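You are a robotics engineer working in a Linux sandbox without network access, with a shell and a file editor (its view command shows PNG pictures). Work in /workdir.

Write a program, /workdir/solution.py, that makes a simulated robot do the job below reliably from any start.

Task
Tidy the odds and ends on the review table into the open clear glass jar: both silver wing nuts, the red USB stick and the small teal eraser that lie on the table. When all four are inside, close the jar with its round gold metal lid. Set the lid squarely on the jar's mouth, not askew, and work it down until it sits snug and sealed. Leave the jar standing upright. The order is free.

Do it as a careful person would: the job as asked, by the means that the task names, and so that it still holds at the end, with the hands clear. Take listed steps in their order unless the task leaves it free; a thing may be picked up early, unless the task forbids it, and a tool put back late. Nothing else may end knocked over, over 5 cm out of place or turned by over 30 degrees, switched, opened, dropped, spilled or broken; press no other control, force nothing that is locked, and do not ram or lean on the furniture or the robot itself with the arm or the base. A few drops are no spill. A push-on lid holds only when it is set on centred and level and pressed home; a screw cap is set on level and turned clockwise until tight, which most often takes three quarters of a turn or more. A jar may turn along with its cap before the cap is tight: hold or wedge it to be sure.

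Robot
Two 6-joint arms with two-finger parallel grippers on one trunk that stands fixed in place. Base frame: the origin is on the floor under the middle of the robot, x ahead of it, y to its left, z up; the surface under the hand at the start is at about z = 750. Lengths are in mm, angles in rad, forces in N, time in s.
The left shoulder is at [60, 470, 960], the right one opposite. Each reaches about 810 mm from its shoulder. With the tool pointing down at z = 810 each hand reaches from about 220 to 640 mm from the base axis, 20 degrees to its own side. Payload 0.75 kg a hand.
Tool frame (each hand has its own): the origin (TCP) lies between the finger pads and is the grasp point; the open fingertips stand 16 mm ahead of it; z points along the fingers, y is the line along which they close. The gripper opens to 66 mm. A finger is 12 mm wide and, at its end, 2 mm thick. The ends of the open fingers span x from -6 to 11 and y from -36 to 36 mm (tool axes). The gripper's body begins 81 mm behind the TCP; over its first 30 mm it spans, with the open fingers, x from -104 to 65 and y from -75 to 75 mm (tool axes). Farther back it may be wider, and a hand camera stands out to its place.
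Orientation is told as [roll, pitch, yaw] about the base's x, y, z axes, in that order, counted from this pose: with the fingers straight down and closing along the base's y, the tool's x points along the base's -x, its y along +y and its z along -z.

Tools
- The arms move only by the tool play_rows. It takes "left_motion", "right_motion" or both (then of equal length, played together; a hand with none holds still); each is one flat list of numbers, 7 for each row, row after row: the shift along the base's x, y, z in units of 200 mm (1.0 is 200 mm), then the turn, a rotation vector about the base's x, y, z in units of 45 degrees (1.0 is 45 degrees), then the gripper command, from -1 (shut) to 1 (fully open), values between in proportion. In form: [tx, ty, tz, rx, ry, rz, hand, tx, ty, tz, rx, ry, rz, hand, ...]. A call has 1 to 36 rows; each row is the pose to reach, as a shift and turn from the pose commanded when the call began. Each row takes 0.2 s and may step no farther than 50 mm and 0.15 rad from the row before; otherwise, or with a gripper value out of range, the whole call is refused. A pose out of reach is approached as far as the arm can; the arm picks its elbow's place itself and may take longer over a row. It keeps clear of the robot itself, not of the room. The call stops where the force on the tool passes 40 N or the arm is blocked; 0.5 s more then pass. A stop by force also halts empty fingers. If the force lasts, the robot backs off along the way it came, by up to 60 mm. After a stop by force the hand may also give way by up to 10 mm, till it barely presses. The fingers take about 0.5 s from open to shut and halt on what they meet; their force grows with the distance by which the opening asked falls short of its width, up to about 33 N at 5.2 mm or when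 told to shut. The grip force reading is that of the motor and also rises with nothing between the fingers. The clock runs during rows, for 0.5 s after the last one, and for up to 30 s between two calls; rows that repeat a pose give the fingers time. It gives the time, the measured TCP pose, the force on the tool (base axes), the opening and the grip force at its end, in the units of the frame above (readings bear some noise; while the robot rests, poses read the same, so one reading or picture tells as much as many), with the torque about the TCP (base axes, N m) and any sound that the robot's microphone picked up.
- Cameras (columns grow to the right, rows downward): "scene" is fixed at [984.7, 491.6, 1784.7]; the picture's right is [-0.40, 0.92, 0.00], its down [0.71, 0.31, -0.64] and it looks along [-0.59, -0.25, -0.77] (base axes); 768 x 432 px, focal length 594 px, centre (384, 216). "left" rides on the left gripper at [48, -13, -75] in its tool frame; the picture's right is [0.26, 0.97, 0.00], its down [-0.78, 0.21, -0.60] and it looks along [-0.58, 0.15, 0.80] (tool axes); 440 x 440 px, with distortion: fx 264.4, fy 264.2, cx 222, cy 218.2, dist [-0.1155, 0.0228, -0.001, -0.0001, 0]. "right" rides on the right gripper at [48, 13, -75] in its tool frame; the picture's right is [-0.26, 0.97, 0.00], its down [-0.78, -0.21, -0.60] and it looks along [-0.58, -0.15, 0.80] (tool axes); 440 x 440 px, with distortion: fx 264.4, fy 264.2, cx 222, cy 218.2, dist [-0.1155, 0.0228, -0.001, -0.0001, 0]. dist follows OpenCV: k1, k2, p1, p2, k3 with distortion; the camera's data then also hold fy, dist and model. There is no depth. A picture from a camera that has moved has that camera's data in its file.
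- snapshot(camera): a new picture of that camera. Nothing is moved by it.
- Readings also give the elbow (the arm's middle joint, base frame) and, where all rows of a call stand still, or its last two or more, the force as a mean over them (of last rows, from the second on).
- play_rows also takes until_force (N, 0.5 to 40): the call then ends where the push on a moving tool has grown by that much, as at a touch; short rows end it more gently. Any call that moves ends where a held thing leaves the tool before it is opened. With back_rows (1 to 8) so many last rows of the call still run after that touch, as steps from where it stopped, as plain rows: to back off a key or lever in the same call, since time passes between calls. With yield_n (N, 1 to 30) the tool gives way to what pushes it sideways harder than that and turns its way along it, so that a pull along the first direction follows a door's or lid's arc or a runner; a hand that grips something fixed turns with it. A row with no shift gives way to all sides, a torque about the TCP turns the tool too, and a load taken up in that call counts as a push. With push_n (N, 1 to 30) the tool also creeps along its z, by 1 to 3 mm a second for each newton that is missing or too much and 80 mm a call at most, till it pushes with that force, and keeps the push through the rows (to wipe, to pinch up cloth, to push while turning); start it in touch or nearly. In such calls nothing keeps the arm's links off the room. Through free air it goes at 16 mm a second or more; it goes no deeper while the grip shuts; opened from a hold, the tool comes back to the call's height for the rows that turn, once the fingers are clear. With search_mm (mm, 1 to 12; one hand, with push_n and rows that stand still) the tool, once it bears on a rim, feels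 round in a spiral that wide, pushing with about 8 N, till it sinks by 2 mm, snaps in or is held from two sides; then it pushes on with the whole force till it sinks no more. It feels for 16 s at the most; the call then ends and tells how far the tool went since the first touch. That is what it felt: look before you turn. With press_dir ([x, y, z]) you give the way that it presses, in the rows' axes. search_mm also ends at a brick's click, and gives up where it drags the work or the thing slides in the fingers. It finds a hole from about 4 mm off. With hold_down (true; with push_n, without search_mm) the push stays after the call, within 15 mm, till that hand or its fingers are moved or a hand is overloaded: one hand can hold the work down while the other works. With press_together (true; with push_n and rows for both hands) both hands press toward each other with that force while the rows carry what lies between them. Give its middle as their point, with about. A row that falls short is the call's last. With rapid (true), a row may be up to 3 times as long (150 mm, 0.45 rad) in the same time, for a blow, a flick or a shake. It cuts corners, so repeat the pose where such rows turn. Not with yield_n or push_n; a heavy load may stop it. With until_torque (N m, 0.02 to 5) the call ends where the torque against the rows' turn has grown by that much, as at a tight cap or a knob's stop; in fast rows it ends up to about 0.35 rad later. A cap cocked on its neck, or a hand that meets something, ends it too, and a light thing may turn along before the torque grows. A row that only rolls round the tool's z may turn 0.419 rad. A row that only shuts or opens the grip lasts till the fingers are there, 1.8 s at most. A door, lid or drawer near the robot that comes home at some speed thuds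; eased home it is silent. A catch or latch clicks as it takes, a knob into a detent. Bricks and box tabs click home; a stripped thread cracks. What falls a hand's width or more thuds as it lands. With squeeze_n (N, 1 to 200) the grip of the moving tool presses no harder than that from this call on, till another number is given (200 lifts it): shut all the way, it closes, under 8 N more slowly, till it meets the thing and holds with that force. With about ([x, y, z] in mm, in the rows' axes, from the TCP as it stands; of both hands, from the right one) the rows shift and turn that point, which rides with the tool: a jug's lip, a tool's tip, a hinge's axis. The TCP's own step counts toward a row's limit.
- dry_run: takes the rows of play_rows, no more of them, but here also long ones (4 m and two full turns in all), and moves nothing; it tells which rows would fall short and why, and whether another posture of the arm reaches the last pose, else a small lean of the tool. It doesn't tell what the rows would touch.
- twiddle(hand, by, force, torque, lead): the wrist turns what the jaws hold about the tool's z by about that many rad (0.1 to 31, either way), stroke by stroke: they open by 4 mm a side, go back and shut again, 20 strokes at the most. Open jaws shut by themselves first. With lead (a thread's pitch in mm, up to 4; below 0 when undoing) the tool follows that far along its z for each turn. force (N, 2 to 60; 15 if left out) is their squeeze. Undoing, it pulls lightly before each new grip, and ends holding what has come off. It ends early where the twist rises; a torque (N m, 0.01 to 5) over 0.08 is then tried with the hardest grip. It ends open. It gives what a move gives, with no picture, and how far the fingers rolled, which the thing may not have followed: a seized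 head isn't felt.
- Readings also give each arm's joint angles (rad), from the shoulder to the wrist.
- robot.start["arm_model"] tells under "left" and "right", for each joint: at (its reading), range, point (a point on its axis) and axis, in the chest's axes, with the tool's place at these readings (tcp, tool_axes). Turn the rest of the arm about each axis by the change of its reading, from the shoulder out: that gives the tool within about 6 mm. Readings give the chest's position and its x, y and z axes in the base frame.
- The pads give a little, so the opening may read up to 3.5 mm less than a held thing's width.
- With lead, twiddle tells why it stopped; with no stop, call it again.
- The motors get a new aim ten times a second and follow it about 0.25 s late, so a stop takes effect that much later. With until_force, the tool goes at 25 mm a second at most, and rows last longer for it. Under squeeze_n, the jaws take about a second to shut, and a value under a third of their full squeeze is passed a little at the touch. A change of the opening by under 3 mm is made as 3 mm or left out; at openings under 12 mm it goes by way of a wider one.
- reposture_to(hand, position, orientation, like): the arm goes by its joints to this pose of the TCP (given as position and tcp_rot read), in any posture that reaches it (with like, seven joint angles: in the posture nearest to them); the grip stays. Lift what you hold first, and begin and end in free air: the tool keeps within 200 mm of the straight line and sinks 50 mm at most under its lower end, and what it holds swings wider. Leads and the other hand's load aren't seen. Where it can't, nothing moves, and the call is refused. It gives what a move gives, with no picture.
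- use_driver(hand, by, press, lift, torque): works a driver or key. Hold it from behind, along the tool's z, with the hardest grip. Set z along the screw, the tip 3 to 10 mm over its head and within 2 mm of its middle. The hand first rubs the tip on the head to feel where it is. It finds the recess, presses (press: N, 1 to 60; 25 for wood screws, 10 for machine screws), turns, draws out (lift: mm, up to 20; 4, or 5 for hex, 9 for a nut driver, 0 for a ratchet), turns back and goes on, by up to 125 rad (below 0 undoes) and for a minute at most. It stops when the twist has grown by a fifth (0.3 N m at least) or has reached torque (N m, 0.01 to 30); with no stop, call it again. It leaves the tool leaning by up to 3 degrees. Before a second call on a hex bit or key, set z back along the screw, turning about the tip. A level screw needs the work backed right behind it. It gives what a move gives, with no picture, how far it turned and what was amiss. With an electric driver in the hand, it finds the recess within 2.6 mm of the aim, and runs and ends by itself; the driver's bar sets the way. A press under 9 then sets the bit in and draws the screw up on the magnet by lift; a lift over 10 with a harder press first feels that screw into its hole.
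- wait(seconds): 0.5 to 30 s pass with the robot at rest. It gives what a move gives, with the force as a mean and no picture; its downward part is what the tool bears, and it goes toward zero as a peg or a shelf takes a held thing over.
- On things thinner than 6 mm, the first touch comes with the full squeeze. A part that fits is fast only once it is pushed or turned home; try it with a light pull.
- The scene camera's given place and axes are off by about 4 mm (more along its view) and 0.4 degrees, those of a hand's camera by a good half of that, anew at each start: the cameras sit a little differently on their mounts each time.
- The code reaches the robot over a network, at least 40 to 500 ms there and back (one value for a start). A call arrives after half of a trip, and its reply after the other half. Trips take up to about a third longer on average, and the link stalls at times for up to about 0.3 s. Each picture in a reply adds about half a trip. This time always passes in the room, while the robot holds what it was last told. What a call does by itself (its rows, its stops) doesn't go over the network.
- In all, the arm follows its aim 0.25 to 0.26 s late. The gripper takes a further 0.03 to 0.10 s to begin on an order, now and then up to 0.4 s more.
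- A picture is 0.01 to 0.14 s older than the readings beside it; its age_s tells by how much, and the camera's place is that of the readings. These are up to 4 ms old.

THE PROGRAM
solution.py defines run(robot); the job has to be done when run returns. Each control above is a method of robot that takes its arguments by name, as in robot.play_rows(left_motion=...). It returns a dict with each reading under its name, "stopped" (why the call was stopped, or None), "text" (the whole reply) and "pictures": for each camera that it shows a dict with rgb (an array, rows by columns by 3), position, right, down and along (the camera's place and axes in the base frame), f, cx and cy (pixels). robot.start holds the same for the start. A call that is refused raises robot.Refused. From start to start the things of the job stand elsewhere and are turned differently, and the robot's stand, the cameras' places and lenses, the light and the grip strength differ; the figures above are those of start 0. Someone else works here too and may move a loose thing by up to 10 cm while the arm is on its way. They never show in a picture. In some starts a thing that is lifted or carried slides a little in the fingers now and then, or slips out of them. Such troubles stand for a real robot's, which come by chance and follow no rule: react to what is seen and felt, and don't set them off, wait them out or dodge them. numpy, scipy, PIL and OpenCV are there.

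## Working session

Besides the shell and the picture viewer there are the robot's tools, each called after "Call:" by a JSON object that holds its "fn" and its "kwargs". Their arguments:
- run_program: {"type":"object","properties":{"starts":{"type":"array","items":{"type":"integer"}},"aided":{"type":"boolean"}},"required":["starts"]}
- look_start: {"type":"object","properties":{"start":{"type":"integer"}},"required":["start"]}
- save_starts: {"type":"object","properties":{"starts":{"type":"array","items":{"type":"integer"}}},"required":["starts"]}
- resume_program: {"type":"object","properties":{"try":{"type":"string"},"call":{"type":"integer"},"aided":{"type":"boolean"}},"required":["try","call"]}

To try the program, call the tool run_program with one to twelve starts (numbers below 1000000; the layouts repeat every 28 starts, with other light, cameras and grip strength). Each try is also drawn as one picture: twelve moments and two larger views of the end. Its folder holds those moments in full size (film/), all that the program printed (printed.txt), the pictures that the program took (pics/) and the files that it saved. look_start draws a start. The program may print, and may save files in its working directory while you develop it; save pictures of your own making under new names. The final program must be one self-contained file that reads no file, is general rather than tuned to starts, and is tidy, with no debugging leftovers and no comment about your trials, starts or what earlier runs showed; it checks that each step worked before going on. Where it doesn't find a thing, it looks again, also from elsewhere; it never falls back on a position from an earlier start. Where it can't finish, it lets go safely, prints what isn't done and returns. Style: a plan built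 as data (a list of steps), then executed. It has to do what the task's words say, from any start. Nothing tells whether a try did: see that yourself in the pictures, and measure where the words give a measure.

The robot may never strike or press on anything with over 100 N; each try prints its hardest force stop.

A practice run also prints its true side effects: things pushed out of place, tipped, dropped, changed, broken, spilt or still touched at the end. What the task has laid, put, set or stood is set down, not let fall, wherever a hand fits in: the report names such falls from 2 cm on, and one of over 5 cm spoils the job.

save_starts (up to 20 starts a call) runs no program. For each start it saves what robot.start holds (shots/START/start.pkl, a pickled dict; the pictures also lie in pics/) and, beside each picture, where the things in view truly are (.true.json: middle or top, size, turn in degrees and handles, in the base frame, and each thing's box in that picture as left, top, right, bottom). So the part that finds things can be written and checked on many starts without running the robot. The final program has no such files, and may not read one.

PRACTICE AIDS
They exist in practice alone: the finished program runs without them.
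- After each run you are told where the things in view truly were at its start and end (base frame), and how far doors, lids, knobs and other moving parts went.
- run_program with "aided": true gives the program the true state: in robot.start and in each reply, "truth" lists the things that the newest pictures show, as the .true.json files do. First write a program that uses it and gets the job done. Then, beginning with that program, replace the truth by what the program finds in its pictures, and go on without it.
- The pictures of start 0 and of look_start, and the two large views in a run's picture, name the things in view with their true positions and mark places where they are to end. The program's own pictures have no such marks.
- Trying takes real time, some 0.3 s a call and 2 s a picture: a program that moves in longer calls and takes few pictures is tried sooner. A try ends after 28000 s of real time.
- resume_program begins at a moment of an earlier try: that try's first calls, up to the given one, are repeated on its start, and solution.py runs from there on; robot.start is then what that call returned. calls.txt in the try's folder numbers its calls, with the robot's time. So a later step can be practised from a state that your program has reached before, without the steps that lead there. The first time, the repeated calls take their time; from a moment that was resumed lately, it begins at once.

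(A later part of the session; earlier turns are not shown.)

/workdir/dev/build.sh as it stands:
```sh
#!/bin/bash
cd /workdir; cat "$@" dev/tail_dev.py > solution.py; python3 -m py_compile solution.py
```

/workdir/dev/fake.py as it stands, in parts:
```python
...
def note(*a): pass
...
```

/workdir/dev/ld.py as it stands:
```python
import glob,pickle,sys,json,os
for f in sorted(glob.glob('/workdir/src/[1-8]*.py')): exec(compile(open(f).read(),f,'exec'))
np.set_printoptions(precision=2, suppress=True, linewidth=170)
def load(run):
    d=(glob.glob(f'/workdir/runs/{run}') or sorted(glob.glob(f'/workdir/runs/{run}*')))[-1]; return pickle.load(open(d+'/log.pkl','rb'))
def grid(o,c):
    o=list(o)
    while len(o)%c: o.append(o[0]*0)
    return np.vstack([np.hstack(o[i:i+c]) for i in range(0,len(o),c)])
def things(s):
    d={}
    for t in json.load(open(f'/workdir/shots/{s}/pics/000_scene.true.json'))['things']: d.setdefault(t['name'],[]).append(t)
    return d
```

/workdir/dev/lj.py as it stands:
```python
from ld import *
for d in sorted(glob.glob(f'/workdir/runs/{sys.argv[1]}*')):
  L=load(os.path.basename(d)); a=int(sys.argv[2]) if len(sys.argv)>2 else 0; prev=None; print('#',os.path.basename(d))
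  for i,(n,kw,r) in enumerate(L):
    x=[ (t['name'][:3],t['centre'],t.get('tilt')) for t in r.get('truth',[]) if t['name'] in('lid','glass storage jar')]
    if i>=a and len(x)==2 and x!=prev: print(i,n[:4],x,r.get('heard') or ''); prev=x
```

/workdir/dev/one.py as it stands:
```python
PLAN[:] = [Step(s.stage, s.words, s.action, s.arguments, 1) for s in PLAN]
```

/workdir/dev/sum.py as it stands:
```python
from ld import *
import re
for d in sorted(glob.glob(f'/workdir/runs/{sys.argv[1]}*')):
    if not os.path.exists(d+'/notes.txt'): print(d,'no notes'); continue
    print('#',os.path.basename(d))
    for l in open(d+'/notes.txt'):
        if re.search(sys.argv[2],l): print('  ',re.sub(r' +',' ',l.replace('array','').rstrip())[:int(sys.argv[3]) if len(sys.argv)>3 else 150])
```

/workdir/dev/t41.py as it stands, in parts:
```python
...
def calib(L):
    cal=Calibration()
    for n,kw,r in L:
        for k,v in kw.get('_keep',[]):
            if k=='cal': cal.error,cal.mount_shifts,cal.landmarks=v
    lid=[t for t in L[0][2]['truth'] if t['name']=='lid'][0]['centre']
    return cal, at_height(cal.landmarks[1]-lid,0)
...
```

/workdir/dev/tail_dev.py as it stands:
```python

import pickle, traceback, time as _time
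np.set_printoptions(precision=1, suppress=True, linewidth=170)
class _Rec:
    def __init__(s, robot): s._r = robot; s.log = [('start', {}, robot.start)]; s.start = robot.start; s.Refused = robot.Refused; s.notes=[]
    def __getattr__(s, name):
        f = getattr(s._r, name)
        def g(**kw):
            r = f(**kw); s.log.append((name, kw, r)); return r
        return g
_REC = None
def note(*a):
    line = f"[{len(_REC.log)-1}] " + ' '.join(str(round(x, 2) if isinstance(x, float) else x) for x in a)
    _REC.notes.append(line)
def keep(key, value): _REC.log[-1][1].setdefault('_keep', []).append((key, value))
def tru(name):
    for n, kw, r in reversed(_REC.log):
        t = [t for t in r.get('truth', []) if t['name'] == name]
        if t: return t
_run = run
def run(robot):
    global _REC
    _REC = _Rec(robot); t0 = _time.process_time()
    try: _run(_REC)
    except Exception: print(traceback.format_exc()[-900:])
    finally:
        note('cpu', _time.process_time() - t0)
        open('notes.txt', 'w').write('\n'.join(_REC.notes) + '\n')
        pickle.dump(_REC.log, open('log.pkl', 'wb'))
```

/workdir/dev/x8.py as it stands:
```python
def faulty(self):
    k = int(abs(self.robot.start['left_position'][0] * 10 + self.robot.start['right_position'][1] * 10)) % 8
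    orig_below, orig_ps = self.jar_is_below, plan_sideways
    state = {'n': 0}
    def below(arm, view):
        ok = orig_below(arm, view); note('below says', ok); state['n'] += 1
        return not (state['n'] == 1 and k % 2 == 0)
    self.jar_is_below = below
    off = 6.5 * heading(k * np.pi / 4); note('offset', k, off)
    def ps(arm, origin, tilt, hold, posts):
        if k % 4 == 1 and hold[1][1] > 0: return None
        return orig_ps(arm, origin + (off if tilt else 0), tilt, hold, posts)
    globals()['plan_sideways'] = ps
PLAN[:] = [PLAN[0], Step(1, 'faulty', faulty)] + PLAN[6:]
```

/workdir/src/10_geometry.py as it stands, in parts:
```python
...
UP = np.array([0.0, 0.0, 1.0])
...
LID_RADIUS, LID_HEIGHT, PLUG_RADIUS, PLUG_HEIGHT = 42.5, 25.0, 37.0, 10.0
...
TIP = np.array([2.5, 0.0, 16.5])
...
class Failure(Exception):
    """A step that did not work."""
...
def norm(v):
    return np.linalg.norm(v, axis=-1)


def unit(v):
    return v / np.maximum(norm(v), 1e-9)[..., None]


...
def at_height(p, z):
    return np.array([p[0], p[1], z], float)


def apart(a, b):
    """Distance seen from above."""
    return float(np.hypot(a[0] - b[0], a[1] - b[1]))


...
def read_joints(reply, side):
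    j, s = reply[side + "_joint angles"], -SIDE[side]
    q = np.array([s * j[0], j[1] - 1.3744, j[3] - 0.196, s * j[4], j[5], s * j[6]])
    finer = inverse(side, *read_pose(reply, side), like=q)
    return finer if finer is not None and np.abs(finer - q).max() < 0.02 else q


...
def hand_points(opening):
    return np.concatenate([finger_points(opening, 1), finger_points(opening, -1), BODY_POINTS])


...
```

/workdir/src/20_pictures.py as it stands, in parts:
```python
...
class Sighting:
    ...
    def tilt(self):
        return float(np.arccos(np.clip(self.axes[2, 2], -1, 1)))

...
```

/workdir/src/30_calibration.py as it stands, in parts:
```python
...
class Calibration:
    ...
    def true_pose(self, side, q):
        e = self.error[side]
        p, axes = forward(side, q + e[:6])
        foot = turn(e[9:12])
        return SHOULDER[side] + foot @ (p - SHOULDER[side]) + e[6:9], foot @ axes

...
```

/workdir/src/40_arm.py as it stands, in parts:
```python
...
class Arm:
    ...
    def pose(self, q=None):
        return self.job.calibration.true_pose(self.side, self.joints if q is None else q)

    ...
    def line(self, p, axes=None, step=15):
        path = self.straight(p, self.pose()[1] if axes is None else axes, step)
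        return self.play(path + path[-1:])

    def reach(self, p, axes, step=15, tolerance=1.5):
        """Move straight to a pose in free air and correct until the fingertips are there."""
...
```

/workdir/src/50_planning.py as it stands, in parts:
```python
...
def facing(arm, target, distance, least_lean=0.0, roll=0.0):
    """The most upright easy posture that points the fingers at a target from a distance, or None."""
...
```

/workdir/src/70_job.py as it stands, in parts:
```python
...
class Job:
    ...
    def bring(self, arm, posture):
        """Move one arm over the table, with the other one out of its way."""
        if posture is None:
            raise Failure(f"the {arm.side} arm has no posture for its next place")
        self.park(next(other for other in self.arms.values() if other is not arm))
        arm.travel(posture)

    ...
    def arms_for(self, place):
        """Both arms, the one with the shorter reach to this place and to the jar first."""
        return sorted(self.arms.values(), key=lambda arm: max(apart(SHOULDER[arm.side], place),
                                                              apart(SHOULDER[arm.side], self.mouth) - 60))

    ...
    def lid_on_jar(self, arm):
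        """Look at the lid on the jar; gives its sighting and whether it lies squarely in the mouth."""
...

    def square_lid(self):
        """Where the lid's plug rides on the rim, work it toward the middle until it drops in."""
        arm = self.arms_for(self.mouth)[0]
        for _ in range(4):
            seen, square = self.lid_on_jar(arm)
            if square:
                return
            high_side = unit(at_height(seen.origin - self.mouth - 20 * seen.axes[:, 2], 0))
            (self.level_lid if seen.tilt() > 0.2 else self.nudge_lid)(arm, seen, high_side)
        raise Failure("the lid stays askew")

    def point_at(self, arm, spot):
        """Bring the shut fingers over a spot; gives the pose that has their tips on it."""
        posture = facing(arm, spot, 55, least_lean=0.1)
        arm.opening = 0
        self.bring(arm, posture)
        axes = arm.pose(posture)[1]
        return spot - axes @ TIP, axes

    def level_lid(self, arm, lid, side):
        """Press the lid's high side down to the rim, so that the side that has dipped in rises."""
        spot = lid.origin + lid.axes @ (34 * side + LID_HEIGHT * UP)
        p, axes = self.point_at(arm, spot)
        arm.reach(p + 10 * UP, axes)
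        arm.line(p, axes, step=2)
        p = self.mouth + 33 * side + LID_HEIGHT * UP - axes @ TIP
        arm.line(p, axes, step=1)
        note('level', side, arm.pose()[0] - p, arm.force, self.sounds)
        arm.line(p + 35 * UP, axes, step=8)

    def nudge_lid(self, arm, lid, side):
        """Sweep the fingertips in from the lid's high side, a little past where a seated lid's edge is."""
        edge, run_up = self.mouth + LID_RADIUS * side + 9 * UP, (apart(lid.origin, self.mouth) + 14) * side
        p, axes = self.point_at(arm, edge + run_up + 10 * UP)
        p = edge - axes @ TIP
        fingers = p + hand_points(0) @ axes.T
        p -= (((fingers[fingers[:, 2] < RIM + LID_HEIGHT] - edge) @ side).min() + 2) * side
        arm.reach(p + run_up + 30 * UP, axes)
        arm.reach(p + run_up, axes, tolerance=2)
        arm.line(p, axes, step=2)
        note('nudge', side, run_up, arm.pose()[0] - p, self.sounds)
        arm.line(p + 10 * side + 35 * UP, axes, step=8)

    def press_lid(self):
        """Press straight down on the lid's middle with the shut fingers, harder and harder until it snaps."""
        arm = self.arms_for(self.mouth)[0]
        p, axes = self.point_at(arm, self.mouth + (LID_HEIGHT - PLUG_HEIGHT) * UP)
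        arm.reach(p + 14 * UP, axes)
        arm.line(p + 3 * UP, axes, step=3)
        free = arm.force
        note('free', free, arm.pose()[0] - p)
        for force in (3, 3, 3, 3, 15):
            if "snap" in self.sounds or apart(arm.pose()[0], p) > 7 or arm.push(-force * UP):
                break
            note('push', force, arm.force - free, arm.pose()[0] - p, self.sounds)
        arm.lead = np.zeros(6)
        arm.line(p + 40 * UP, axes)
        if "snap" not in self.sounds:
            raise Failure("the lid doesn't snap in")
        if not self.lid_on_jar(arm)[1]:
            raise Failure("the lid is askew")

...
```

```bash
cd /workdir/dev; python3 sum.py 021 'offset|below|!!|level|nudge|push|lid down|hold|lid grip' 130
```

```text
# 021_start1
   [32] offset 1 [4.6 4.6 0. ]
   [43] lid grip [-0.3 0.3 -0.8] 24.5
   [45] hold [ 4.5 12.1 44.4] [ -0.9 -100. -2.3]
   [48] hold [ 4.4 11.7 44.7] [ -0.9 -100. -2.5]
   [48] below (([-0.4, -0.2, 0. ]), np.float64(1.0))
   [48] below says True
   [51] lid down [0.7 0.7 2.9] 24.5
   [66] nudge [0.6 0.8 0. ] [14.1 19.7 0. ] [2. 2.5 6.9]
   [75] nudge [0.6 0.8 0. ] [13.3 19.7 0. ] [0.6 0.1 6.1]
   [85] nudge [0.6 0.8 0. ] [13.3 18.8 0. ] [1.6 0.5 3.8]
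   [93] level [0.6 0.8 0. ] [0.9 0.9 1.1] [11.2 15.8 5.7]
   [94] !! the lid stays askew
   [101] nudge [0.6 0.8 0. ] [11.5 15.8 0. ] [ 0. 0.3 -1.7]
   [108] push 3 [3.7 4.6 5.4] [ 1. -0.4 1.3]
   [109] push 3 [2.6 0.9 6.6] [ 1. -0.5 1.1]
   [110] push 3 [ 7.4 8.9 13.9] [ 1. -0.4 0.3] snap
# 021_start13
   [32] offset 0 [6.5 0. 0. ]
   [43] lid grip [-1. -0.7 -3.4] 24.6
   [45] hold [ 2.3 -10. 47.4] [ 1. 99. -14.1]
   [48] hold [ 2.3 -9.9 47.9] [ 1.2 99. -14. ]
   [48] below (([-0.4, 0. , 0. ]), np.float64(0.98))
   [48] below says True
   [54] !! the jar has been moved
   [68] lid grip [-2.4 -1.6 -2.4] 24.4
   [70] hold [ 2.1 -10.3 48.9] [ 0.8 99.2 -12.4]
   [73] hold [ 1.6 -8.9 48.4] [ 0. 99.5 -9.5]
   [73] below (([-0. , -0.5, 0. ]), np.float64(1.0))
   [73] below says True
   [75] lid down [1. 0.5 5.4] 24.4
   [88] level [1. 0.3 0. ] [-0.1 0.5 -2. ] [ 23.5 -18.9 -0.4]
   [96] push 3 [-6.8 8. -1.1] [0.7 0.7 2.8]
   [97] push 3 [ 7.5 -7.5 7.1] [0.2 1.4 1.5] snap
# 021_start25
   [32] offset 2 [0. 6.5 0. ]
   [43] lid grip [-1.5 -1.2 -4.9] 25.0
   [45] hold [ 2.2 -8.1 46.8] [ 0.1 99. -14.2]
   [50] hold [ 2.3 -7.7 46.5] [ 0.3 99. -13.9]
   [50] below (([0.1, 0.3, 0. ]), np.float64(1.0))
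   [50] below says True
   [56] !! the jar has been moved
   [68] lid grip [-0.2 -0.3 -1.9] 24.6
   [70] hold [ 2.5 -10. 45.6] [ 0.1 99.7 -7.9]
   [76] hold [ 2.6 -10.7 45.4] [-1.1 99.9 -5.3]
   [76] below (([2.6, 3.4, 0. ]), np.float64(1.0))
   [76] below says True
   [78] lid down [-0.3 0.9 3.7] 24.6
   [90] level [-0. 1. 0.] [1. 1.8 1.9] [-16.4 19.6 -1.2]
   [97] nudge [0.1 1. 0. ] [ 0.9 17.1 0. ] [ 0.6 1.4 -2.9]
   [104] push 3 [-0.4 2.9 2.8] [-0.2 0.5 3. ]
   [105] push 3 [ 5.3 -6.5 10.1] [-0.5 0.7 2. ] snap
# 021_start31
   [32] offset 4 [-6.5 0. 0. ]
   [45] lid grip [-0. 1.5 1.9] 24.3
   [47] hold [ 1.7 -13.6 45.7] [ 0.9 99.9 -3.7]
   [51] hold [ 1.8 -14.1 57.5] [-0.4 99.9 -3.2]
   [56] hold [ 1.5 -12.3 46.2] [ 2.6 99.7 -7.5]
   [59] hold [ 1.7 -13.5 45.4] [ 1.4 99.9 -3.8]
   [59] below (([0.6, 0.9, 0. ]), np.float64(1.0))
   [59] below says True
   [64] !! the jar has been moved
   [78] lid grip [-0.5 0.5 -3.4] 24.3
   [80] hold [ 1.4 -8.5 48.6] [ 0.3 99.3 -11.9]
   [84] hold [ 1.6 -8.6 48.7] [ 0.4 99.3 -12. ]
   [84] below (([1. , 0.9, 0. ]), np.float64(1.0))
   [84] below says True
   [89] lid down [ 1.2 -0.1 1.3] 24.3
   [101] level [-0.8 -0.6 0. ] [-0.4 -0.9 2.2] [ 0.8 -4.7 7.9]
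   [110] nudge [-0.9 -0.4 0. ] [-17. -8.1 0. ] [-1.5 0.3 -1.7]
   [117] nudge [-0.9 -0.4 0. ] [-17.1 -7.6 0. ] [-0.4 -0.7 -0.9]
   [130] nudge [-0.9 -0.4 0. ] [-16.9 -7.9 0. ] [ 0.9 -2.4 4.7]
   [131] !! the lid stays askew
   [137] nudge [-0.9 -0.4 0. ] [-17. -8. 0.] [ 0.4 -1.7 -0.1]
   [146] nudge [-0.9 -0.4 0. ] [-17.1 -7.7 0. ] [ 0.3 -2. 3.2]
   [154] nudge [-0.9 -0.4 0. ] [-16.8 -8.3 0. ] [-0.6 -1.5 5.1]
   [164] nudge [-0.9 -0.4 0. ] [-16.9 -8.1 0. ] [-0.5 -0.7 1.6]
   [165] !! the lid stays askew
   [172] nudge [-0.9 -0.4 0. ] [-17. -8. 0.] [-0.9 0.2 -0.7]
   [179] nudge [-0.9 -0.4 0. ] [-17.1 -7.8 0. ] [-1.8 -0.3 4.2]
   [187] nudge [-0.9 -0.4 0. ] [-16.8 -8.3 0. ] [-0.8 -0.3 1.9]
   [201] nudge [-0.9 -0.4 0. ] [-16.9 -8.2 0. ] [ 1.2 -1.6 3.1]
   [202] !! the lid stays askew
   [208] nudge [-0.9 -0.4 0. ] [-16.9 -8. 0. ] [-0.3 0.1 1.8]
   [216] nudge [-0.9 -0.4 0. ] [-17.1 -7.8 0. ] [-2.3 -2.3 1. ]
   [223] nudge [-0.9 -0.4 0. ] [-17.1 -7.7 0. ] [-2. 2.7 -2.8]
   [233] nudge [-0.9 -0.4 0. ] [-17. -7.8 0. ] [-0.3 0.6 3.5]
   [234] !! the lid stays askew
   [242] nudge [-0.9 -0.4 0. ] [-17. -7.8 0. ] [ 1.5 -2.4 2.5]
   [249] nudge [-0.9 -0.4 0. ] [-17. -7.8 0. ] [-0.8 0.6 -0.6]
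   [259] nudge [-0.9 -0.4 0. ] [-16.9 -7.9 0. ] [-0.9 -0.2 -1.1]
   [266] nudge [-0.9 -0.4 0. ] [-17.1 -7.5 0. ] [-0.5 -0.1 -1.7]
   [267] !! the lid stays askew
# 021_start4
   [33] offset 3 [-4.6 4.6 0. ]
   [46] lid grip [ 0.2 0.9 -2.3] 24.6
   [48] hold [ 1.4 -10.3 47. ] [ 1.2 99.1 -13.4]
   [51] hold [ 1.3 -10.7 46.9] [ 1.7 99.1 -13.2]
   [51] below (([ 0. , -0.2, 0. ]), np.float64(1.0))
   [51] below says True
   [53] lid down [2. 1.1 3.7] 24.6
   [68] push 3 [-5.4 -6.8 2. ] [0.5 0.7 2.4]
   [69] push 3 [-1.3 -1.5 8.4] [0.5 0.6 2.2]
   [70] push 3 [-0.2 -0.4 12.3] [1.2 0.3 1.4] snap
# 021_start9
   [32] offset 6 [-0. -6.5 0. ]
   [46] lid grip [-2.8 -1.2 -1.9] 24.6
   [48] hold [ 1.9 -10.8 49.7] [ 1.1 99.3 -11.7]
   [53] hold [ 1.9 -9.6 48.8] [ 0.1 99.6 -8.4]
   [53] below (([ 0.2, -0. , 0. ]), np.float64(1.0))
   [53] below says True
   [58] !! the jar has been moved
   [70] lid grip [ 2.4 -0.6 -4.3] 25.0
   [72] hold [ 4.1 -8.1 46.1] [ 0.4 99. -13.8]
   [80] hold [ 4.1 -8. 46. ] [ 0.5 99.1 -13.6]
   [80] below (([-0. , 0.4, 0. ]), np.float64(1.0))
   [80] below says True
   [82] lid down [-0.6 0.1 0.4] 25.0
   [93] level [ 0. -1. 0.] [1.1 0.7 2.7] [-13.5 -18.4 0.6]
   [101] nudge [ 0.1 -1. 0. ] [ 1.1 -18.2 0. ] [ 1.6 -1.3 0.4]
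   [109] nudge [ 0.1 -1. 0. ] [ 2. -18.2 0. ] [ 1.2 -1.9 -0.8]
   [117] nudge [ 0.1 -1. 0. ] [ 2.4 -18.1 0. ] [ 0.5 -1.1 1.1]
   [118] !! the lid stays askew
   [125] nudge [ 0.2 -1. 0. ] [ 3.1 -18. 0. ] [ 2.3 -1.2 -0.9]
   [132] nudge [ 0.2 -1. 0. ] [ 3.6 -17.7 0. ] [ 0.9 -1.3 0.1]
   [141] nudge [ 0.2 -1. 0. ] [ 2.9 -17.9 0. ] [ 1. -1.4 0.8]
   [149] nudge [ 0.2 -1. 0. ] [ 3.8 -18.2 0. ] [ 2.4 -0.4 1.5]
   [150] !! the lid stays askew
   [160] nudge [ 0.1 -1. 0. ] [ 2.7 -19.7 0. ] [ 1.5 -2. 1.2]
   [170] !! the left hand doesn't get to [398. -73. 899.]
   [181] nudge [ 0.2 -1. 0. ] [ 3.4 -20. 0. ] [-0. -1.9 3.9]
   [190] nudge [ 0.2 -1. 0. ] [ 3.2 -20.1 0. ] [ 0.6 -4.2 9. ]
   [201] nudge [ 0.2 -1. 0. ] [ 3.9 -20.1 0. ] [ 3.6 -0.4 3.6]
   [211] nudge [ 0.2 -1. 0. ] [ 3.2 -20.1 0. ] [ 1.7 -2.1 8.6]
   [212] !! the lid stays askew
   [220] nudge [ 0.2 -1. 0. ] [ 3.4 -20.2 0. ] [ 0.3 -1.4 5.2]
   [233] nudge [ 0.1 -1. 0. ] [ 2.9 -20.1 0. ] [-0.1 0.6 3.6]
   [241] level [ 0.2 -1. 0. ] [0.8 0. 2.5] [ 12.1 -19.9 -2.1]
   [251] level [ 0.2 -1. 0. ] [-1. -0.2 2.9] [ 11.6 -19.4 -2.1]
   [252] !! the lid stays askew
```

```bash
cd /workdir/dev; python3 lj.py 021_start31 88; python3 lj.py 021_start9 80 | head -20;  python3 lj.py 021_start1 50 | head -16; cat > t59.py <<'EOF'
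from ld import *
from t41 import calib
L=load(sys.argv[1]); cal,off=calib(L); side=sys.argv[4]; print('off',off)
for i in range(int(sys.argv[2]),int(sys.argv[3])):
    n,kw,r=L[i]
    if 'time' not in r: continue
    p,A=cal.true_pose(side,read_joints(r,side)); tip=p+A@TIP
    t=[t for t in r.get('truth',[]) if t['name']=='lid']; j=[t for t in r.get('truth',[]) if t['name']=='glass storage jar']
    if not j or not t: continue
    c=np.array(t[0]['centre'])+off; F=p+hand_points(0)@A.T; F=F[F[:,2]<c[2]+18]
    print(i,n[:4],'tip',np.round(tip-c,1),'r',round(apart(tip,c),1),'min r',len(F) and round(norm(F[:,:2]-c[:2]).min(),1),'lean',round(np.degrees(np.arccos(-A[2,2]))),np.round(A[:2,2],2),'w',r[side+'_width'],'F',r[side+'_force'],t[0].get('tilt'))
EOF
python3 t59.py 021_start31 103 119 left;  python3 t59.py 021_start9 96 111 left
```

```text
# 021_start31
88 play [('gla', [341.0, 7.0, 797.0], 0), ('lid', [335.0, 9.0, 870.0], 13)] 
89 play [('gla', [341.0, 7.0, 797.0], 0), ('lid', [336.0, 9.0, 860.0], 13)] 
90 play [('gla', [341.0, 7.0, 797.0], 0), ('lid', [338.0, 6.0, 857.0], 32)] 
91 play [('gla', [341.0, 7.0, 797.0], 0), ('lid', [336.0, 5.0, 854.0], 23)] 
99 play [('gla', [341.0, 7.0, 797.0], 0), ('lid', [336.0, 5.0, 854.0], 22)] 
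100 play [('gla', [341.0, 7.0, 797.0], 0), ('lid', [339.0, 6.0, 853.0], 9)] 
102 play [('gla', [341.0, 7.0, 797.0], 0), ('lid', [339.0, 6.0, 853.0], 10)] 
223 play [('gla', [341.0, 7.0, 797.0], 0), ('lid', [339.0, 7.0, 853.0], 10)] 
224 play [('gla', [341.0, 8.0, 797.0], 0), ('lid', [339.0, 7.0, 853.0], 10)] 
260 play [('gla', [341.0, 8.0, 797.0], 0), ('lid', [338.0, 7.0, 853.0], 10)] 
# 021_start9
80 snap [('gla', [389.0, -5.0, 797.0], 0), ('lid', [392.0, -9.0, 879.0], 13)] 
81 play [('gla', [389.0, -5.0, 797.0], 0), ('lid', [391.0, -10.0, 871.0], 13)] 
82 play [('gla', [389.0, -5.0, 797.0], 0), ('lid', [391.0, -9.0, 859.0], 13)] 
83 play [('gla', [389.0, -5.0, 797.0], 0), ('lid', [389.0, -8.0, 857.0], 27)] 
84 play [('gla', [389.0, -5.0, 797.0], 0), ('lid', [388.0, -11.0, 854.0], 24)] 
92 play [('gla', [389.0, -5.0, 797.0], 0), ('lid', [388.0, -8.0, 853.0], 12)] 
93 play [('gla', [389.0, -5.0, 797.0], 0), ('lid', [389.0, -8.0, 853.0], 9)] 
101 play [('gla', [389.0, -4.0, 797.0], 0), ('lid', [389.0, -7.0, 853.0], 10)] 
102 play [('gla', [389.0, -5.0, 797.0], 0), ('lid', [389.0, -8.0, 853.0], 9)] 
109 play [('gla', [390.0, -4.0, 797.0], 0), ('lid', [390.0, -7.0, 853.0], 9)] 
117 play [('gla', [390.0, -3.0, 797.0], 0), ('lid', [390.0, -6.0, 853.0], 9)] 
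125 play [('gla', [390.0, -2.0, 797.0], 0), ('lid', [391.0, -4.0, 853.0], 9)] 
132 play [('gla', [391.0, -1.0, 797.0], 0), ('lid', [391.0, -3.0, 853.0], 9)] 
133 play [('gla', [391.0, -1.0, 797.0], 0), ('lid', [391.0, -4.0, 853.0], 9)] 
141 play [('gla', [391.0, 0.0, 797.0], 0), ('lid', [392.0, -3.0, 853.0], 9)] 
142 play [('gla', [391.0, 0.0, 797.0], 0), ('lid', [392.0, -3.0, 853.0], 10)] 
149 play [('gla', [391.0, 0.0, 797.0], 0), ('lid', [392.0, -2.0, 853.0], 10)] 
160 play [('gla', [391.0, 1.0, 798.0], 1), ('lid', [391.0, -1.0, 853.0], 11)] 
161 play [('gla', [391.0, 1.0, 797.0], 0), ('lid', [392.0, -2.0, 853.0], 10)] 
# 021_start1
50 play [('gla', [384.0, -44.0, 797.0], 0), ('lid', [391.0, -37.0, 872.0], 11)] 
51 play [('gla', [384.0, -44.0, 797.0], 0), ('lid', [391.0, -37.0, 863.0], 11)] 
52 play [('gla', [384.0, -44.0, 797.0], 0), ('lid', [390.0, -36.0, 862.0], 9)] 
53 play [('gla', [384.0, -44.0, 797.0], 0), ('lid', [387.0, -40.0, 853.0], 15)] 
75 play [('gla', [384.0, -44.0, 797.0], 0), ('lid', [386.0, -41.0, 854.0], 16)] 
76 play [('gla', [384.0, -44.0, 797.0], 0), ('lid', [386.0, -41.0, 853.0], 13)] 
85 play [('gla', [384.0, -44.0, 797.0], 0), ('lid', [386.0, -42.0, 853.0], 13)] 
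86 play [('gla', [384.0, -44.0, 797.0], 0), ('lid', [386.0, -41.0, 853.0], 12)] 
93 play [('gla', [384.0, -44.0, 797.0], 0), ('lid', [386.0, -42.0, 854.0], 7)] 
94 play [('gla', [384.0, -44.0, 797.0], 0), ('lid', [385.0, -42.0, 853.0], 9)] 
101 play [('gla', [384.0, -44.0, 797.0], 0), ('lid', [384.0, -44.0, 848.0], 0)] 
109 play [('gla', [384.0, -44.0, 797.0], 0), ('lid', [384.0, -44.0, 848.0], 1)] 
110 play [('gla', [384.0, -44.0, 797.0], 0), ('lid', [384.0, -44.0, 847.0], 0)] snap
# 021_start13
50 play [('gla', [487.0, 30.0, 797.0], 0), ('lid', [471.0, -118.0, 842.0], 2)] 
off [-6.41 -1.41  0.  ]
103 play tip [-17.3  34.1  79.7] r 38.3 min r 0 lean 26 [ 0.23 -0.38] w 65.9 F [7.3, -14.9, 0.4] 10
105 play tip [-54.5 -19.1  44.1] r 57.7 min r 0 lean 6 [ 0.04 -0.09] w 0.0 F [-7.7, 19.4, -3.2] 10
106 play tip [-59.1 -29.8  30.9] r 66.2 min r 0 lean 6 [ 0.04 -0.1 ] w 0.0 F [2.4, -1.9, 3.9] 10
107 play tip [-59.7 -26.2  29. ] r 65.2 min r 0 lean 5 [ 0.04 -0.08] w 0.0 F [9.6, -20.7, 0.2] 10
108 play tip [-59.9 -27.9  31.2] r 66.0 min r 0 lean 6 [ 0.04 -0.09] w 0.0 F [1.1, -0.5, -6.2] 10
109 play tip [-60.3 -29.3   0.5] r 67.0 min r 57.7 lean 6 [ 0.04 -0.09] w 0.0 F [2.5, -3.6, 5.9] 10
110 play tip [-44.1 -19.9  -1.7] r 48.4 min r 38.0 lean 6 [ 0.04 -0.09] w 0.0 F [0.5, 0.1, 3.6] 10
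111 play tip [-51.1 -24.7  35.9] r 56.7 min r 0 lean 5 [ 0.04 -0.09] w 0.0 F [0.5, -0.6, -8.7] 10
112 play tip [-17.7  34.4  79.4] r 38.6 min r 0 lean 26 [ 0.23 -0.38] w 65.9 F [7.3, -14.9, 0.0] 10
114 play tip [-57.1 -16.1  40.9] r 59.3 min r 0 lean 5 [ 0.04 -0.08] w 0.0 F [-7.2, 18.9, -2.0] 10
115 play tip [-59.7 -26.2  30. ] r 65.2 min r 0 lean 6 [ 0.04 -0.09] w 0.0 F [-6.3, 17.5, -0.2] 10
116 play tip [-60.3 -26.7   1.8] r 66.0 min r 56.6 lean 6 [ 0.04 -0.1 ] w 0.0 F [1.2, -4.1, 5.7] 10
117 play tip [-43.7 -19.7  -0.9] r 47.9 min r 38.5 lean 5 [ 0.04 -0.09] w 0.0 F [-5.6, 7.2, 2.9] 10
118 play tip [-50.6 -25.7  36.6] r 56.8 min r 0 lean 6 [ 0.04 -0.09] w 0.0 F [1.3, -1.5, -6.9] 10
off [-2.68  4.5   0.  ]
97 play tip [-107.9  473.9  139.4] r 486.0 min r 0 lean 2 [-0.02  0.02] w 65.9 F [-0.6, 0.2, 0.0] 9
98 play tip [-107.9  473.9  139.4] r 486.0 min r 0 lean 2 [-0.02  0.02] w 65.9 F [0.3, 0.1, 0.1] 9
99 play tip [-107.9  473.9  139.4] r 486.0 min r 0 lean 2 [-0.02  0.02] w 65.9 F [1.1, 0.4, -0.2] 9
100 play tip [-107.9  473.9  139.4] r 486.0 min r 0 lean 2 [-0.02  0.02] w 65.9 F [1.0, 0.4, 0.2] 9
101 play tip [-107.8  473.1  139.4] r 485.2 min r 0 lean 2 [-0.02  0.02] w 65.9 F [0.5, 0.2, -0.9] 10
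102 play tip [-107.8  474.1  139.4] r 486.2 min r 0 lean 2 [-0.02  0.02] w 65.9 F [-0.5, 0.2, -0.1] 9
103 play tip [-107.8  474.1  139.4] r 486.2 min r 0 lean 2 [-0.02  0.02] w 65.9 F [-0.1, -0.6, -0.6] 9
105 play tip [-107.8  474.1  139.4] r 486.2 min r 0 lean 2 [-0.02  0.02] w 65.9 F [0.9, 0.1, 0.5] 9
106 play tip [-107.8  474.1  139.4] r 486.2 min r 0 lean 2 [-0.02  0.02] w 65.9 F [0.4, -0.5, -1.3] 9
107 play tip [-107.8  474.1  139.4] r 486.2 min r 0 lean 2 [-0.02  0.02] w 65.9 F [0.9, -0.6, -0.3] 9
108 play tip [-107.8  474.1  139.4] r 486.2 min r 0 lean 2 [-0.02  0.02] w 65.9 F [0.6, -0.2, -1.1] 9
109 play tip [-108.7  473.1  139.4] r 485.4 min r 0 lean 2 [-0.02  0.02] w 65.9 F [0.4, -0.1, -0.4] 9
110 play tip [-108.7  473.1  139.4] r 485.4 min r 0 lean 2 [-0.02  0.02] w 65.9 F [0.4, -1.1, -0.9] 9
```

```bash
cd /workdir; cp src/70_job.py dev/70_job_nudge.py.bak; python3 - <<'EOF'
p='src/70_job.py'; s=open(p).read()
s=s.replace("            (self.level_lid if seen.tilt() > 0.2 else self.nudge_lid)(arm, seen, high_side)\n","            self.level_lid(arm, seen, high_side)\n")
a=s.index('    def level_lid(self'); b=s.index("    def nudge_lid(self")
s=s[:a]+'''    def level_lid(self, arm, lid, side):
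        """Press the lid's high side down to the rim and draw it toward the middle, ever more firmly."""
        spot = lid.origin + lid.axes @ (36 * side + LID_HEIGHT * UP)
        p, axes = self.point_at(arm, spot)
        arm.reach(p + 10 * UP, axes)
        arm.line(p, axes, step=2)
        level = self.mouth + LID_HEIGHT * UP - axes @ TIP
        arm.line(level + 38 * side + 1.5 * UP, axes, step=1.5)
        note('level', side, arm.pose()[0] - level - 38 * side, arm.force, self.sounds)
        for t in (1, 2, 3):
            arm.line(level + (38 - 4.5 * t) * side + (1.5 - 1.2 * t) * UP, axes, step=1)
            note('draw', (arm.pose()[0] - level) @ side, (arm.pose()[0] - level)[2], arm.force, self.sounds)
        arm.line(level + 25 * side + 35 * UP, axes, step=8)

'''+s[b:]
open(p,'w').write(s)
EOF
cd dev; python3 mkresume.py 021_start9 94 7 lidon; cd ..; dev/build.sh src/[1-8]*.py dev/xr.py dev/one.py
```

```text
(no output)
```

Call:
{"fn": "resume_program", "kwargs": {"try": "021_start9", "call": 94, "aided": true}}

```text
start 9: the program ran to its end; ended at 226 s after 22 calls; force stops 0; side effects: none; picture: runs/022_start9/film.png
truly, at the start (base frame, mm): wing nut middle [420.0, 132.0, 760.0], turned -43.0 degrees; glass storage jar middle [389.0, -5.0, 797.0], turned 122.0 degrees; wing nut middle [493.0, 101.0, 760.0], turned 146.0 degrees; usb stick middle [519.0, 322.0, 754.0], turned -80.0 degrees; eraser middle [542.0, -250.0, 756.0], turned -147.0 degrees; lid middle [520.0, -170.0, 825.0], turned -90.0 degrees; dial middle [520.0, -170.0, 798.0], turned to 0.0 degrees (shut 0.0, open 355.0); kitchen timer middle [520.0, -170.0, 767.0], turned -90.0 degrees; padlock middle [690.0, -150.0, 757.0], turned -70.0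 degrees
truly, at the end (base frame, mm): wing nut middle [420.0, 132.0, 760.0], turned -43.0 degrees; glass storage jar middle [389.0, -5.0, 797.0], turned 122.0 degrees; wing nut middle [493.0, 101.0, 760.0], turned 146.0 degrees; usb stick middle [519.0, 322.0, 754.0], turned -80.0 degrees; eraser middle [542.0, -250.0, 756.0], turned -147.0 degrees; dial middle [522.0, -169.0, 798.0], turned to 0.0 degrees (shut 0.0, open 355.0)
truly, parts that move: dial turns from 0 (shut) to 355 (open) degrees: 0 at the start, 0 to 0 on the way, 0 at the end; calliper slider slides from 0 (shut) to 145 (open) mm: 12 at the start, 12 to 12 on the way, 12 at the end; ink pad lid turns from 0 (shut) to 150 (open) degrees: -0 at the start, -0 to -0 on the way, -0 at the end; torch button slides from 0 (shut) to 2 (open) mm: -0 at the start, -0 to -0 on the way, -0 at the end; tare button slides from 0 (shut) to 2 (open) mm: -0 at the start, -0 to -0 on the way, -0 at the end; scale power button slides from 0 (shut) to 2 (open) mm: -0 at the start, -0 to -0 on the way, -0 at the end
The jar is filled and sealed.
```

```bash
cd /workdir/dev; python3 sum.py 022 '.' 130 | head -50; python3 lj.py 022
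```

```text
# 022_start9
   [0] == restore
   [0] == square the lid in the jar's mouth
   [2] lid right [-1.2 -5.5 3.1] [-8.4 -1. 0.2] 0.87 0.67 1.0
   [2] jar under (([-1.6, -1.3, 0. ]), np.float64(0.77), np.float64(0.31))
   [6] level [ 0.1 -1. 0. ] [1.3 0.3 1.7] [ 9.9 13.1 -0.7]
   [7] draw 35.71 -2.57 [-13.1 -18.6 -1.3]
   [8] draw 28.12 -1.1 [-14.8 -21.2 -2.9]
   [9] draw 23.47 -1.88 [ -5.9 -10.2 2.8]
   [12] lid right [ 0.5 1. -2.3] [ 0.6 -0.8 0. ] 0.98 0.72 1.0
   [12] == press the lid home
   [16] free [3.2 4.2 6. ] [ 1.5 -1.6 5.2]
   [17] push 3 [-6.3 -9.2 1.4] [ 1.1 -2.1 1.6]
   [18] push 3 [-0.9 -1.7 8.1] [ 0.8 -2.5 0.5] snap
   [21] lid right [ 0.1 0.3 -3.5] [ 0.5 -0.6 0. ] 0.97 0.7 1.0
   [21] == take the hands clear
   [22] cpu 2.04
# 022_start9
0 star [('gla', [389.0, -5.0, 797.0], 0), ('lid', [389.0, -8.0, 853.0], 9)] 
6 play [('gla', [389.0, -5.0, 797.0], 0), ('lid', [390.0, -7.0, 853.0], 7)] 
7 play [('gla', [389.0, -5.0, 797.0], 0), ('lid', [389.0, -5.0, 848.0], 0)] 
18 play [('gla', [389.0, -5.0, 797.0], 0), ('lid', [389.0, -5.0, 847.0], 0)] snap
```

```bash
cd /workdir; python3 - <<'EOF'
p='src/70_job.py'; s=open(p).read()
a=s.index('    def square_lid(self'); b=s.index("    def press_lid(self")
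s=s[:a]+'''    def point_at(self, arm, spot):
        """Bring the shut fingers over a spot; gives the pose that has their tips on it."""
        posture = facing(arm, spot, 55, least_lean=0.1)
        arm.opening = 0
        self.bring(arm, posture)
        axes = arm.pose(posture)[1]
        return spot - axes @ TIP, axes

    def square_lid(self):
        """Where the lid's plug rides on the rim, work it toward the middle until it drops in."""
        arm = self.arms_for(self.mouth)[0]
        for _ in range(4):
            seen, square = self.lid_on_jar(arm)
            if square:
                return
            self.wipe_lid(arm, seen)
        raise Failure("the lid stays askew")

    def wipe_lid(self, arm, lid):
        """Press the lid's high side down to the rim, and draw it toward the middle ever more firmly."""
        side = unit(at_height(lid.origin - self.mouth - 20 * lid.axes[:, 2], 0))
        p, axes = self.point_at(arm, lid.origin + lid.axes @ (36 * side + LID_HEIGHT * UP))
        arm.reach(p + 10 * UP, axes)
        arm.line(p, axes, step=2)
        middle = self.mouth + LID_HEIGHT * UP - axes @ TIP
        for out, over in np.linspace((38, 1.5), (24.5, -2), 4):
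            arm.line(middle + out * side + over * UP, axes, step=1.2)
            note('draw', side[:2], (arm.pose()[0] - middle) @ side, (arm.pose()[0] - middle)[2], self.sounds)
        arm.line(arm.pose()[0] + 35 * UP, axes, step=8)

'''+s[b:]
open(p,'w').write(s)
EOF
sed -i 's/return not (state.*/return True/; s/if k % 4 == 1 and/if k == 5 and/' dev/x8.py; dev/build.sh src/[1-8]*.py dev/x8.py
```

```text
(no output)
```

Call:
{"fn": "run_program", "kwargs": {"starts": [38,36,35,17,16], "aided": true}}

```text
start 38: the program ran to its end; ended at 197 s after 92 calls; force stops 0; side effects: none; picture: runs/023_start38/film.png
truly, at the start (base frame, mm): wing nut middle [505.0, 121.0, 760.0], turned -176.0 degrees; glass storage jar middle [376.0, -42.0, 797.0], turned 86.0 degrees; wing nut middle [377.0, 203.0, 760.0], turned -145.0 degrees; usb stick middle [510.0, 341.0, 754.0], turned 86.0 degrees; eraser middle [471.0, -299.0, 756.0], turned -84.0 degrees; lid middle [520.0, -170.0, 825.0], turned -90.0 degrees; dial middle [520.0, -170.0, 798.0], turned to 0.0 degrees (shut 0.0, open 355.0); kitchen timer middle [520.0, -170.0, 767.0], turned -90.0 degrees; calliper slider middle [683.0, 106.0, 757.0], slid to 12.0 (shut 0.0, open 145.0)
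truly, at the end (base frame, mm): wing nut middle [505.0, 121.0, 760.0], turned -176.0 degrees; glass storage jar middle [376.0, -42.0, 797.0], turned 86.0 degrees; wing nut middle [377.0, 203.0, 760.0], turned -145.0 degrees; usb stick middle [510.0, 341.0, 754.0], turned 86.0 degrees; eraser middle [471.0, -299.0, 756.0], turned -84.0 degrees; dial middle [520.0, -170.0, 798.0], turned to 0.0 degrees (shut 0.0, open 355.0)
truly, parts that move: dial turns from 0 (shut) to 355 (open) degrees: 0 at the start, 0 to 0 on the way, 0 at the end; calliper slider slides from 0 (shut) to 145 (open) mm: 12 at the start, 12 to 12 on the way, 12 at the end; ink pad lid turns from 0 (shut) to 150 (open) degrees: -0 at the start, -0 to -0 on the way, -0 at the end; torch button slides from 0 (shut) to 2 (open) mm: -0 at the start, -0 to -0 on the way, -0 at the end; tare button slides from 0 (shut) to 2 (open) mm: -0 at the start, -0 to -0 on the way, -0 at the end; scale power button slides from 0 (shut) to 2 (open) mm: -0 at the start, -0 to -0 on the way, -0 at the end
The jar is filled and sealed.

start 36: the program ran to its end; ended at 332 s after 157 calls; force stops 0; side effects: none; picture: runs/023_start36/film.png
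truly, at the start (base frame, mm): wing nut middle [440.0, 194.0, 760.0], turned 167.0 degrees; glass storage jar middle [385.0, 58.0, 797.0], turned -106.0 degrees; wing nut middle [360.0, 237.0, 760.0], turned 95.0 degrees; usb stick middle [521.0, 335.0, 754.0], turned -105.0 degrees; eraser middle [538.0, -255.0, 756.0], turned -56.0 degrees; lid middle [470.0, -170.0, 825.0], turned -90.0 degrees; dial middle [470.0, -170.0, 798.0], turned to 0.0 degrees (shut 0.0, open 355.0); kitchen timer middle [470.0, -170.0, 767.0], turned -90.0 degrees; padlock middle [640.0, -150.0, 757.0], turned -70.0 degrees; digital calliper middle [624.0, 49.0, 754.0], turned -90.0 degrees; calliper slider middle [633.0, 106.0, 757.0], slid to 12.0 (shut 0.0, open 145.0); index card middle [625.0, -280.0, 751.0], turned -87.0 degrees; tare button middle [644.0, 204.0, 768.0], slid to -0.0 (shut 0.0, open 2.0); scale power button middle [644.0, 296.0, 768.0], slid to -0.0 (shut 0.0, open 2.0)
truly, at the end (base frame, mm): wing nut middle [440.0, 194.0, 760.0], turned 167.0 degrees; glass storage jar middle [415.0, 103.0, 797.0], turned -105.0 degrees; wing nut middle [360.0, 237.0, 760.0], turned 95.0 degrees; usb stick middle [521.0, 335.0, 754.0], turned -105.0 degrees; eraser middle [538.0, -255.0, 756.0], turned -56.0 degrees; dial middle [470.0, -170.0, 798.0], turned to 0.0 degrees (shut 0.0, open 355.0); lid middle [415.0, 103.0, 847.0], turned -63.0 degrees; rubber stamp middle [630.0, -430.0, 785.0], turned -90.0 degrees; kitchen timer middle [470.0, -170.0, 767.0], turned -90.0 degrees
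truly, parts that move: dial turns from 0 (shut) to 355 (open) degrees: 0 at the start, 0 to 0 on the way, 0 at the end; calliper slider slides from 0 (shut) to 145 (open) mm: 12 at the start, 12 to 12 on the way, 12 at the end; tare button slides from 0 (shut) to 2 (open) mm: -0 at the start, -0 to -0 on the way, -0 at the end; scale power button slides from 0 (shut) to 2 (open) mm: -0 at the start, -0 to -0 on the way, -0 at the end; torch button slides from 0 (shut) to 2 (open) mm: -0 at the start, -0 to -0 on the way, -0 at the end; ink pad lid turns from 0 (shut) to 150 (open) degrees: -0 at the start, -0 to -0 on the way, -0 at the end
Trying to find the jar and the lid, and calibrate on them: the pictures of the jar and the lid don't agree.
Trying to square the lid in the jar's mouth: the lid stays askew.
The jar is filled and sealed.

start 35: the program ran to its end; ended at 178 s after 82 calls; force stops 0; side effects: none; picture: runs/023_start35/film.png
truly, at the start (base frame, mm): wing nut middle [373.0, 207.0, 760.0], turned -8.0 degrees; glass storage jar middle [398.0, 7.0, 797.0], turned -93.0 degrees; wing nut middle [500.0, 187.0, 760.0], turned -80.0 degrees; usb stick middle [310.0, 327.0, 754.0], turned 138.0 degrees; eraser middle [483.0, -377.0, 756.0], turned -83.0 degrees; lid middle [470.0, -170.0, 825.0], turned -90.0 degrees; dial middle [470.0, -170.0, 798.0], turned to 0.0 degrees (shut 0.0, open 355.0); kitchen timer middle [470.0, -170.0, 767.0], turned -90.0 degrees; padlock middle [640.0, -150.0, 757.0], turned -70.0 degrees; calliper slider middle [633.0, 106.0, 757.0], slid to 12.0 (shut 0.0, open 145.0); tare button middle [644.0, 204.0, 768.0], slid to -0.0 (shut 0.0, open 2.0); digital calliper middle [624.0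, 49.0, 754.0], turned -90.0 degrees; scale power button middle [644.0, 296.0, 768.0], slid to -0.0 (shut 0.0, open 2.0); index card middle [625.0, -280.0, 751.0], turned -87.0 degrees
truly, at the end (base frame, mm): wing nut middle [373.0, 207.0, 760.0], turned -8.0 degrees; glass storage jar middle [398.0, 7.0, 797.0], turned -93.0 degrees; wing nut middle [500.0, 187.0, 760.0], turned -80.0 degrees; usb stick middle [310.0, 327.0, 754.0], turned 138.0 degrees; eraser middle [483.0, -377.0, 756.0], turned -83.0 degrees; dial middle [470.0, -170.0, 798.0], turned to 0.0 degrees (shut 0.0, open 355.0); rubber stamp middle [630.0, -430.0, 785.0], turned -90.0 degrees; kitchen timer middle [470.0, -170.0, 767.0], turned -90.0 degrees
truly, parts that move: dial turns from 0 (shut) to 355 (open) degrees: 0 at the start, 0 to 0 on the way, 0 at the end; calliper slider slides from 0 (shut) to 145 (open) mm: 12 at the start, 12 to 12 on the way, 12 at the end; tare button slides from 0 (shut) to 2 (open) mm: -0 at the start, -0 to -0 on the way, -0 at the end; scale power button slides from 0 (shut) to 2 (open) mm: -0 at the start, -0 to -0 on the way, -0 at the end; torch button slides from 0 (shut) to 2 (open) mm: -0 at the start, -0 to -0 on the way, -0 at the end; ink pad lid turns from 0 (shut) to 150 (open) degrees: -0 at the start, -0 to -0 on the way, -0 at the end
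The jar is filled and sealed.

start 17: the program ran to its end; ended at 171 s after 77 calls; force stops 0; side effects: none; picture: runs/023_start17/film.png
truly, at the start (base frame, mm): wing nut middle [470.0, 80.0, 760.0], turned -52.0 degrees; glass storage jar middle [353.0, 83.0, 797.0], turned 68.0 degrees; wing nut middle [440.0, 323.0, 760.0], turned -160.0 degrees; usb stick middle [357.0, 393.0, 754.0], turned 25.0 degrees; eraser middle [543.0, -336.0, 756.0], turned 121.0 degrees; lid middle [470.0, -120.0, 825.0], turned -90.0 degrees; dial middle [470.0, -120.0, 798.0], turned to 0.0 degrees (shut 0.0, open 355.0); kitchen timer middle [470.0, -120.0, 767.0], turned -90.0 degrees; tare button middle [644.0, 254.0, 768.0], slid to -0.0 (shut 0.0, open 2.0); calliper slider middle [633.0, 156.0, 757.0], slid to 12.0 (shut 0.0, open 145.0); scale power button middle [644.0, 346.0, 768.0], slid to -0.0 (shut 0.0, open 2.0); padlock middle [640.0, -100.0, 757.0], turned -70.0 degrees; digital calliper middle [624.0, 99.0, 754.0], turned -90.0 degrees; index card middle [625.0, -230.0, 751.0], turned -87.0 degrees; digital scale middle [700.0, 300.0, 760.0], turned -90.0 degrees
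truly, at the end (base frame, mm): wing nut middle [470.0, 80.0, 760.0], turned -52.0 degrees; glass storage jar middle [353.0, 83.0, 797.0], turned 68.0 degrees; wing nut middle [440.0, 323.0, 760.0], turned -160.0 degrees; usb stick middle [357.0, 393.0, 754.0], turned 25.0 degrees; eraser middle [543.0, -336.0, 756.0], turned 121.0 degrees; lid middle [353.0, 83.0, 847.0], turned -71.0 degrees; rubber stamp middle [630.0, -380.0, 785.0], turned -90.0 degrees; dial middle [470.0, -120.0, 798.0], turned to 0.0 degrees (shut 0.0, open 355.0)
truly, parts that move: dial turns from 0 (shut) to 355 (open) degrees: 0 at the start, 0 to 0 on the way, 0 at the end; tare button slides from 0 (shut) to 2 (open) mm: -0 at the start, -0 to -0 on the way, -0 at the end; calliper slider slides from 0 (shut) to 145 (open) mm: 12 at the start, 12 to 12 on the way, 12 at the end; scale power button slides from 0 (shut) to 2 (open) mm: -0 at the start, -0 to -0 on the way, -0 at the end; torch button slides from 0 (shut) to 2 (open) mm: -0 at the start, -0 to -0 on the way, -0 at the end; ink pad lid turns from 0 (shut) to 150 (open) degrees: -0 at the start, -0 to -0 on the way, -0 at the end
The jar is filled and sealed.

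start 16: the program ran to its end; ended at 182 s after 86 calls; force stops 0; side effects: none; picture: runs/023_start16/film.png
truly, at the start (base frame, mm): wing nut middle [378.0, 105.0, 760.0], turned -179.0 degrees; glass storage jar middle [351.0, 26.0, 797.0], turned 53.0 degrees; wing nut middle [457.0, 89.0, 760.0], turned 175.0 degrees; usb stick middle [516.0, 267.0, 754.0], turned -177.0 degrees; eraser middle [399.0, -130.0, 756.0], turned 89.0 degrees; lid middle [470.0, -120.0, 825.0], turned -90.0 degrees; dial middle [470.0, -120.0, 798.0], turned to 0.0 degrees (shut 0.0, open 355.0); kitchen timer middle [470.0, -120.0, 767.0], turned -90.0 degrees; tare button middle [644.0, 254.0, 768.0], slid to -0.0 (shut 0.0, open 2.0); calliper slider middle [633.0, 156.0, 757.0], slid to 12.0 (shut 0.0, open 145.0); scale power button middle [644.0, 346.0, 768.0], slid to -0.0 (shut 0.0, open 2.0); digital calliper middle [624.0, 99.0, 754.0], turned -90.0 degrees
truly, at the end (base frame, mm): wing nut middle [378.0, 105.0, 760.0], turned -179.0 degrees; glass storage jar middle [351.0, 26.0, 797.0], turned 53.0 degrees; wing nut middle [457.0, 89.0, 760.0], turned 175.0 degrees; usb stick middle [516.0, 267.0, 754.0], turned -177.0 degrees; eraser middle [399.0, -130.0, 756.0], turned 89.0 degrees; rubber stamp middle [630.0, -380.0, 785.0], turned -90.0 degrees; dial middle [470.0, -120.0, 798.0], turned to 0.0 degrees (shut 0.0, open 355.0)
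truly, parts that move: dial turns from 0 (shut) to 355 (open) degrees: 0 at the start, 0 to 0 on the way, 0 at the end; tare button slides from 0 (shut) to 2 (open) mm: -0 at the start, -0 to -0 on the way, -0 at the end; calliper slider slides from 0 (shut) to 145 (open) mm: 12 at the start, 12 to 12 on the way, 12 at the end; scale power button slides from 0 (shut) to 2 (open) mm: -0 at the start, -0 to -0 on the way, -0 at the end; ink pad lid turns from 0 (shut) to 150 (open) degrees: -0 at the start, -0 to -0 on the way, -0 at the end; torch button slides from 0 (shut) to 2 (open) mm: -0 at the start, -0 to -0 on the way, -0 at the end
The jar is filled and sealed.
```

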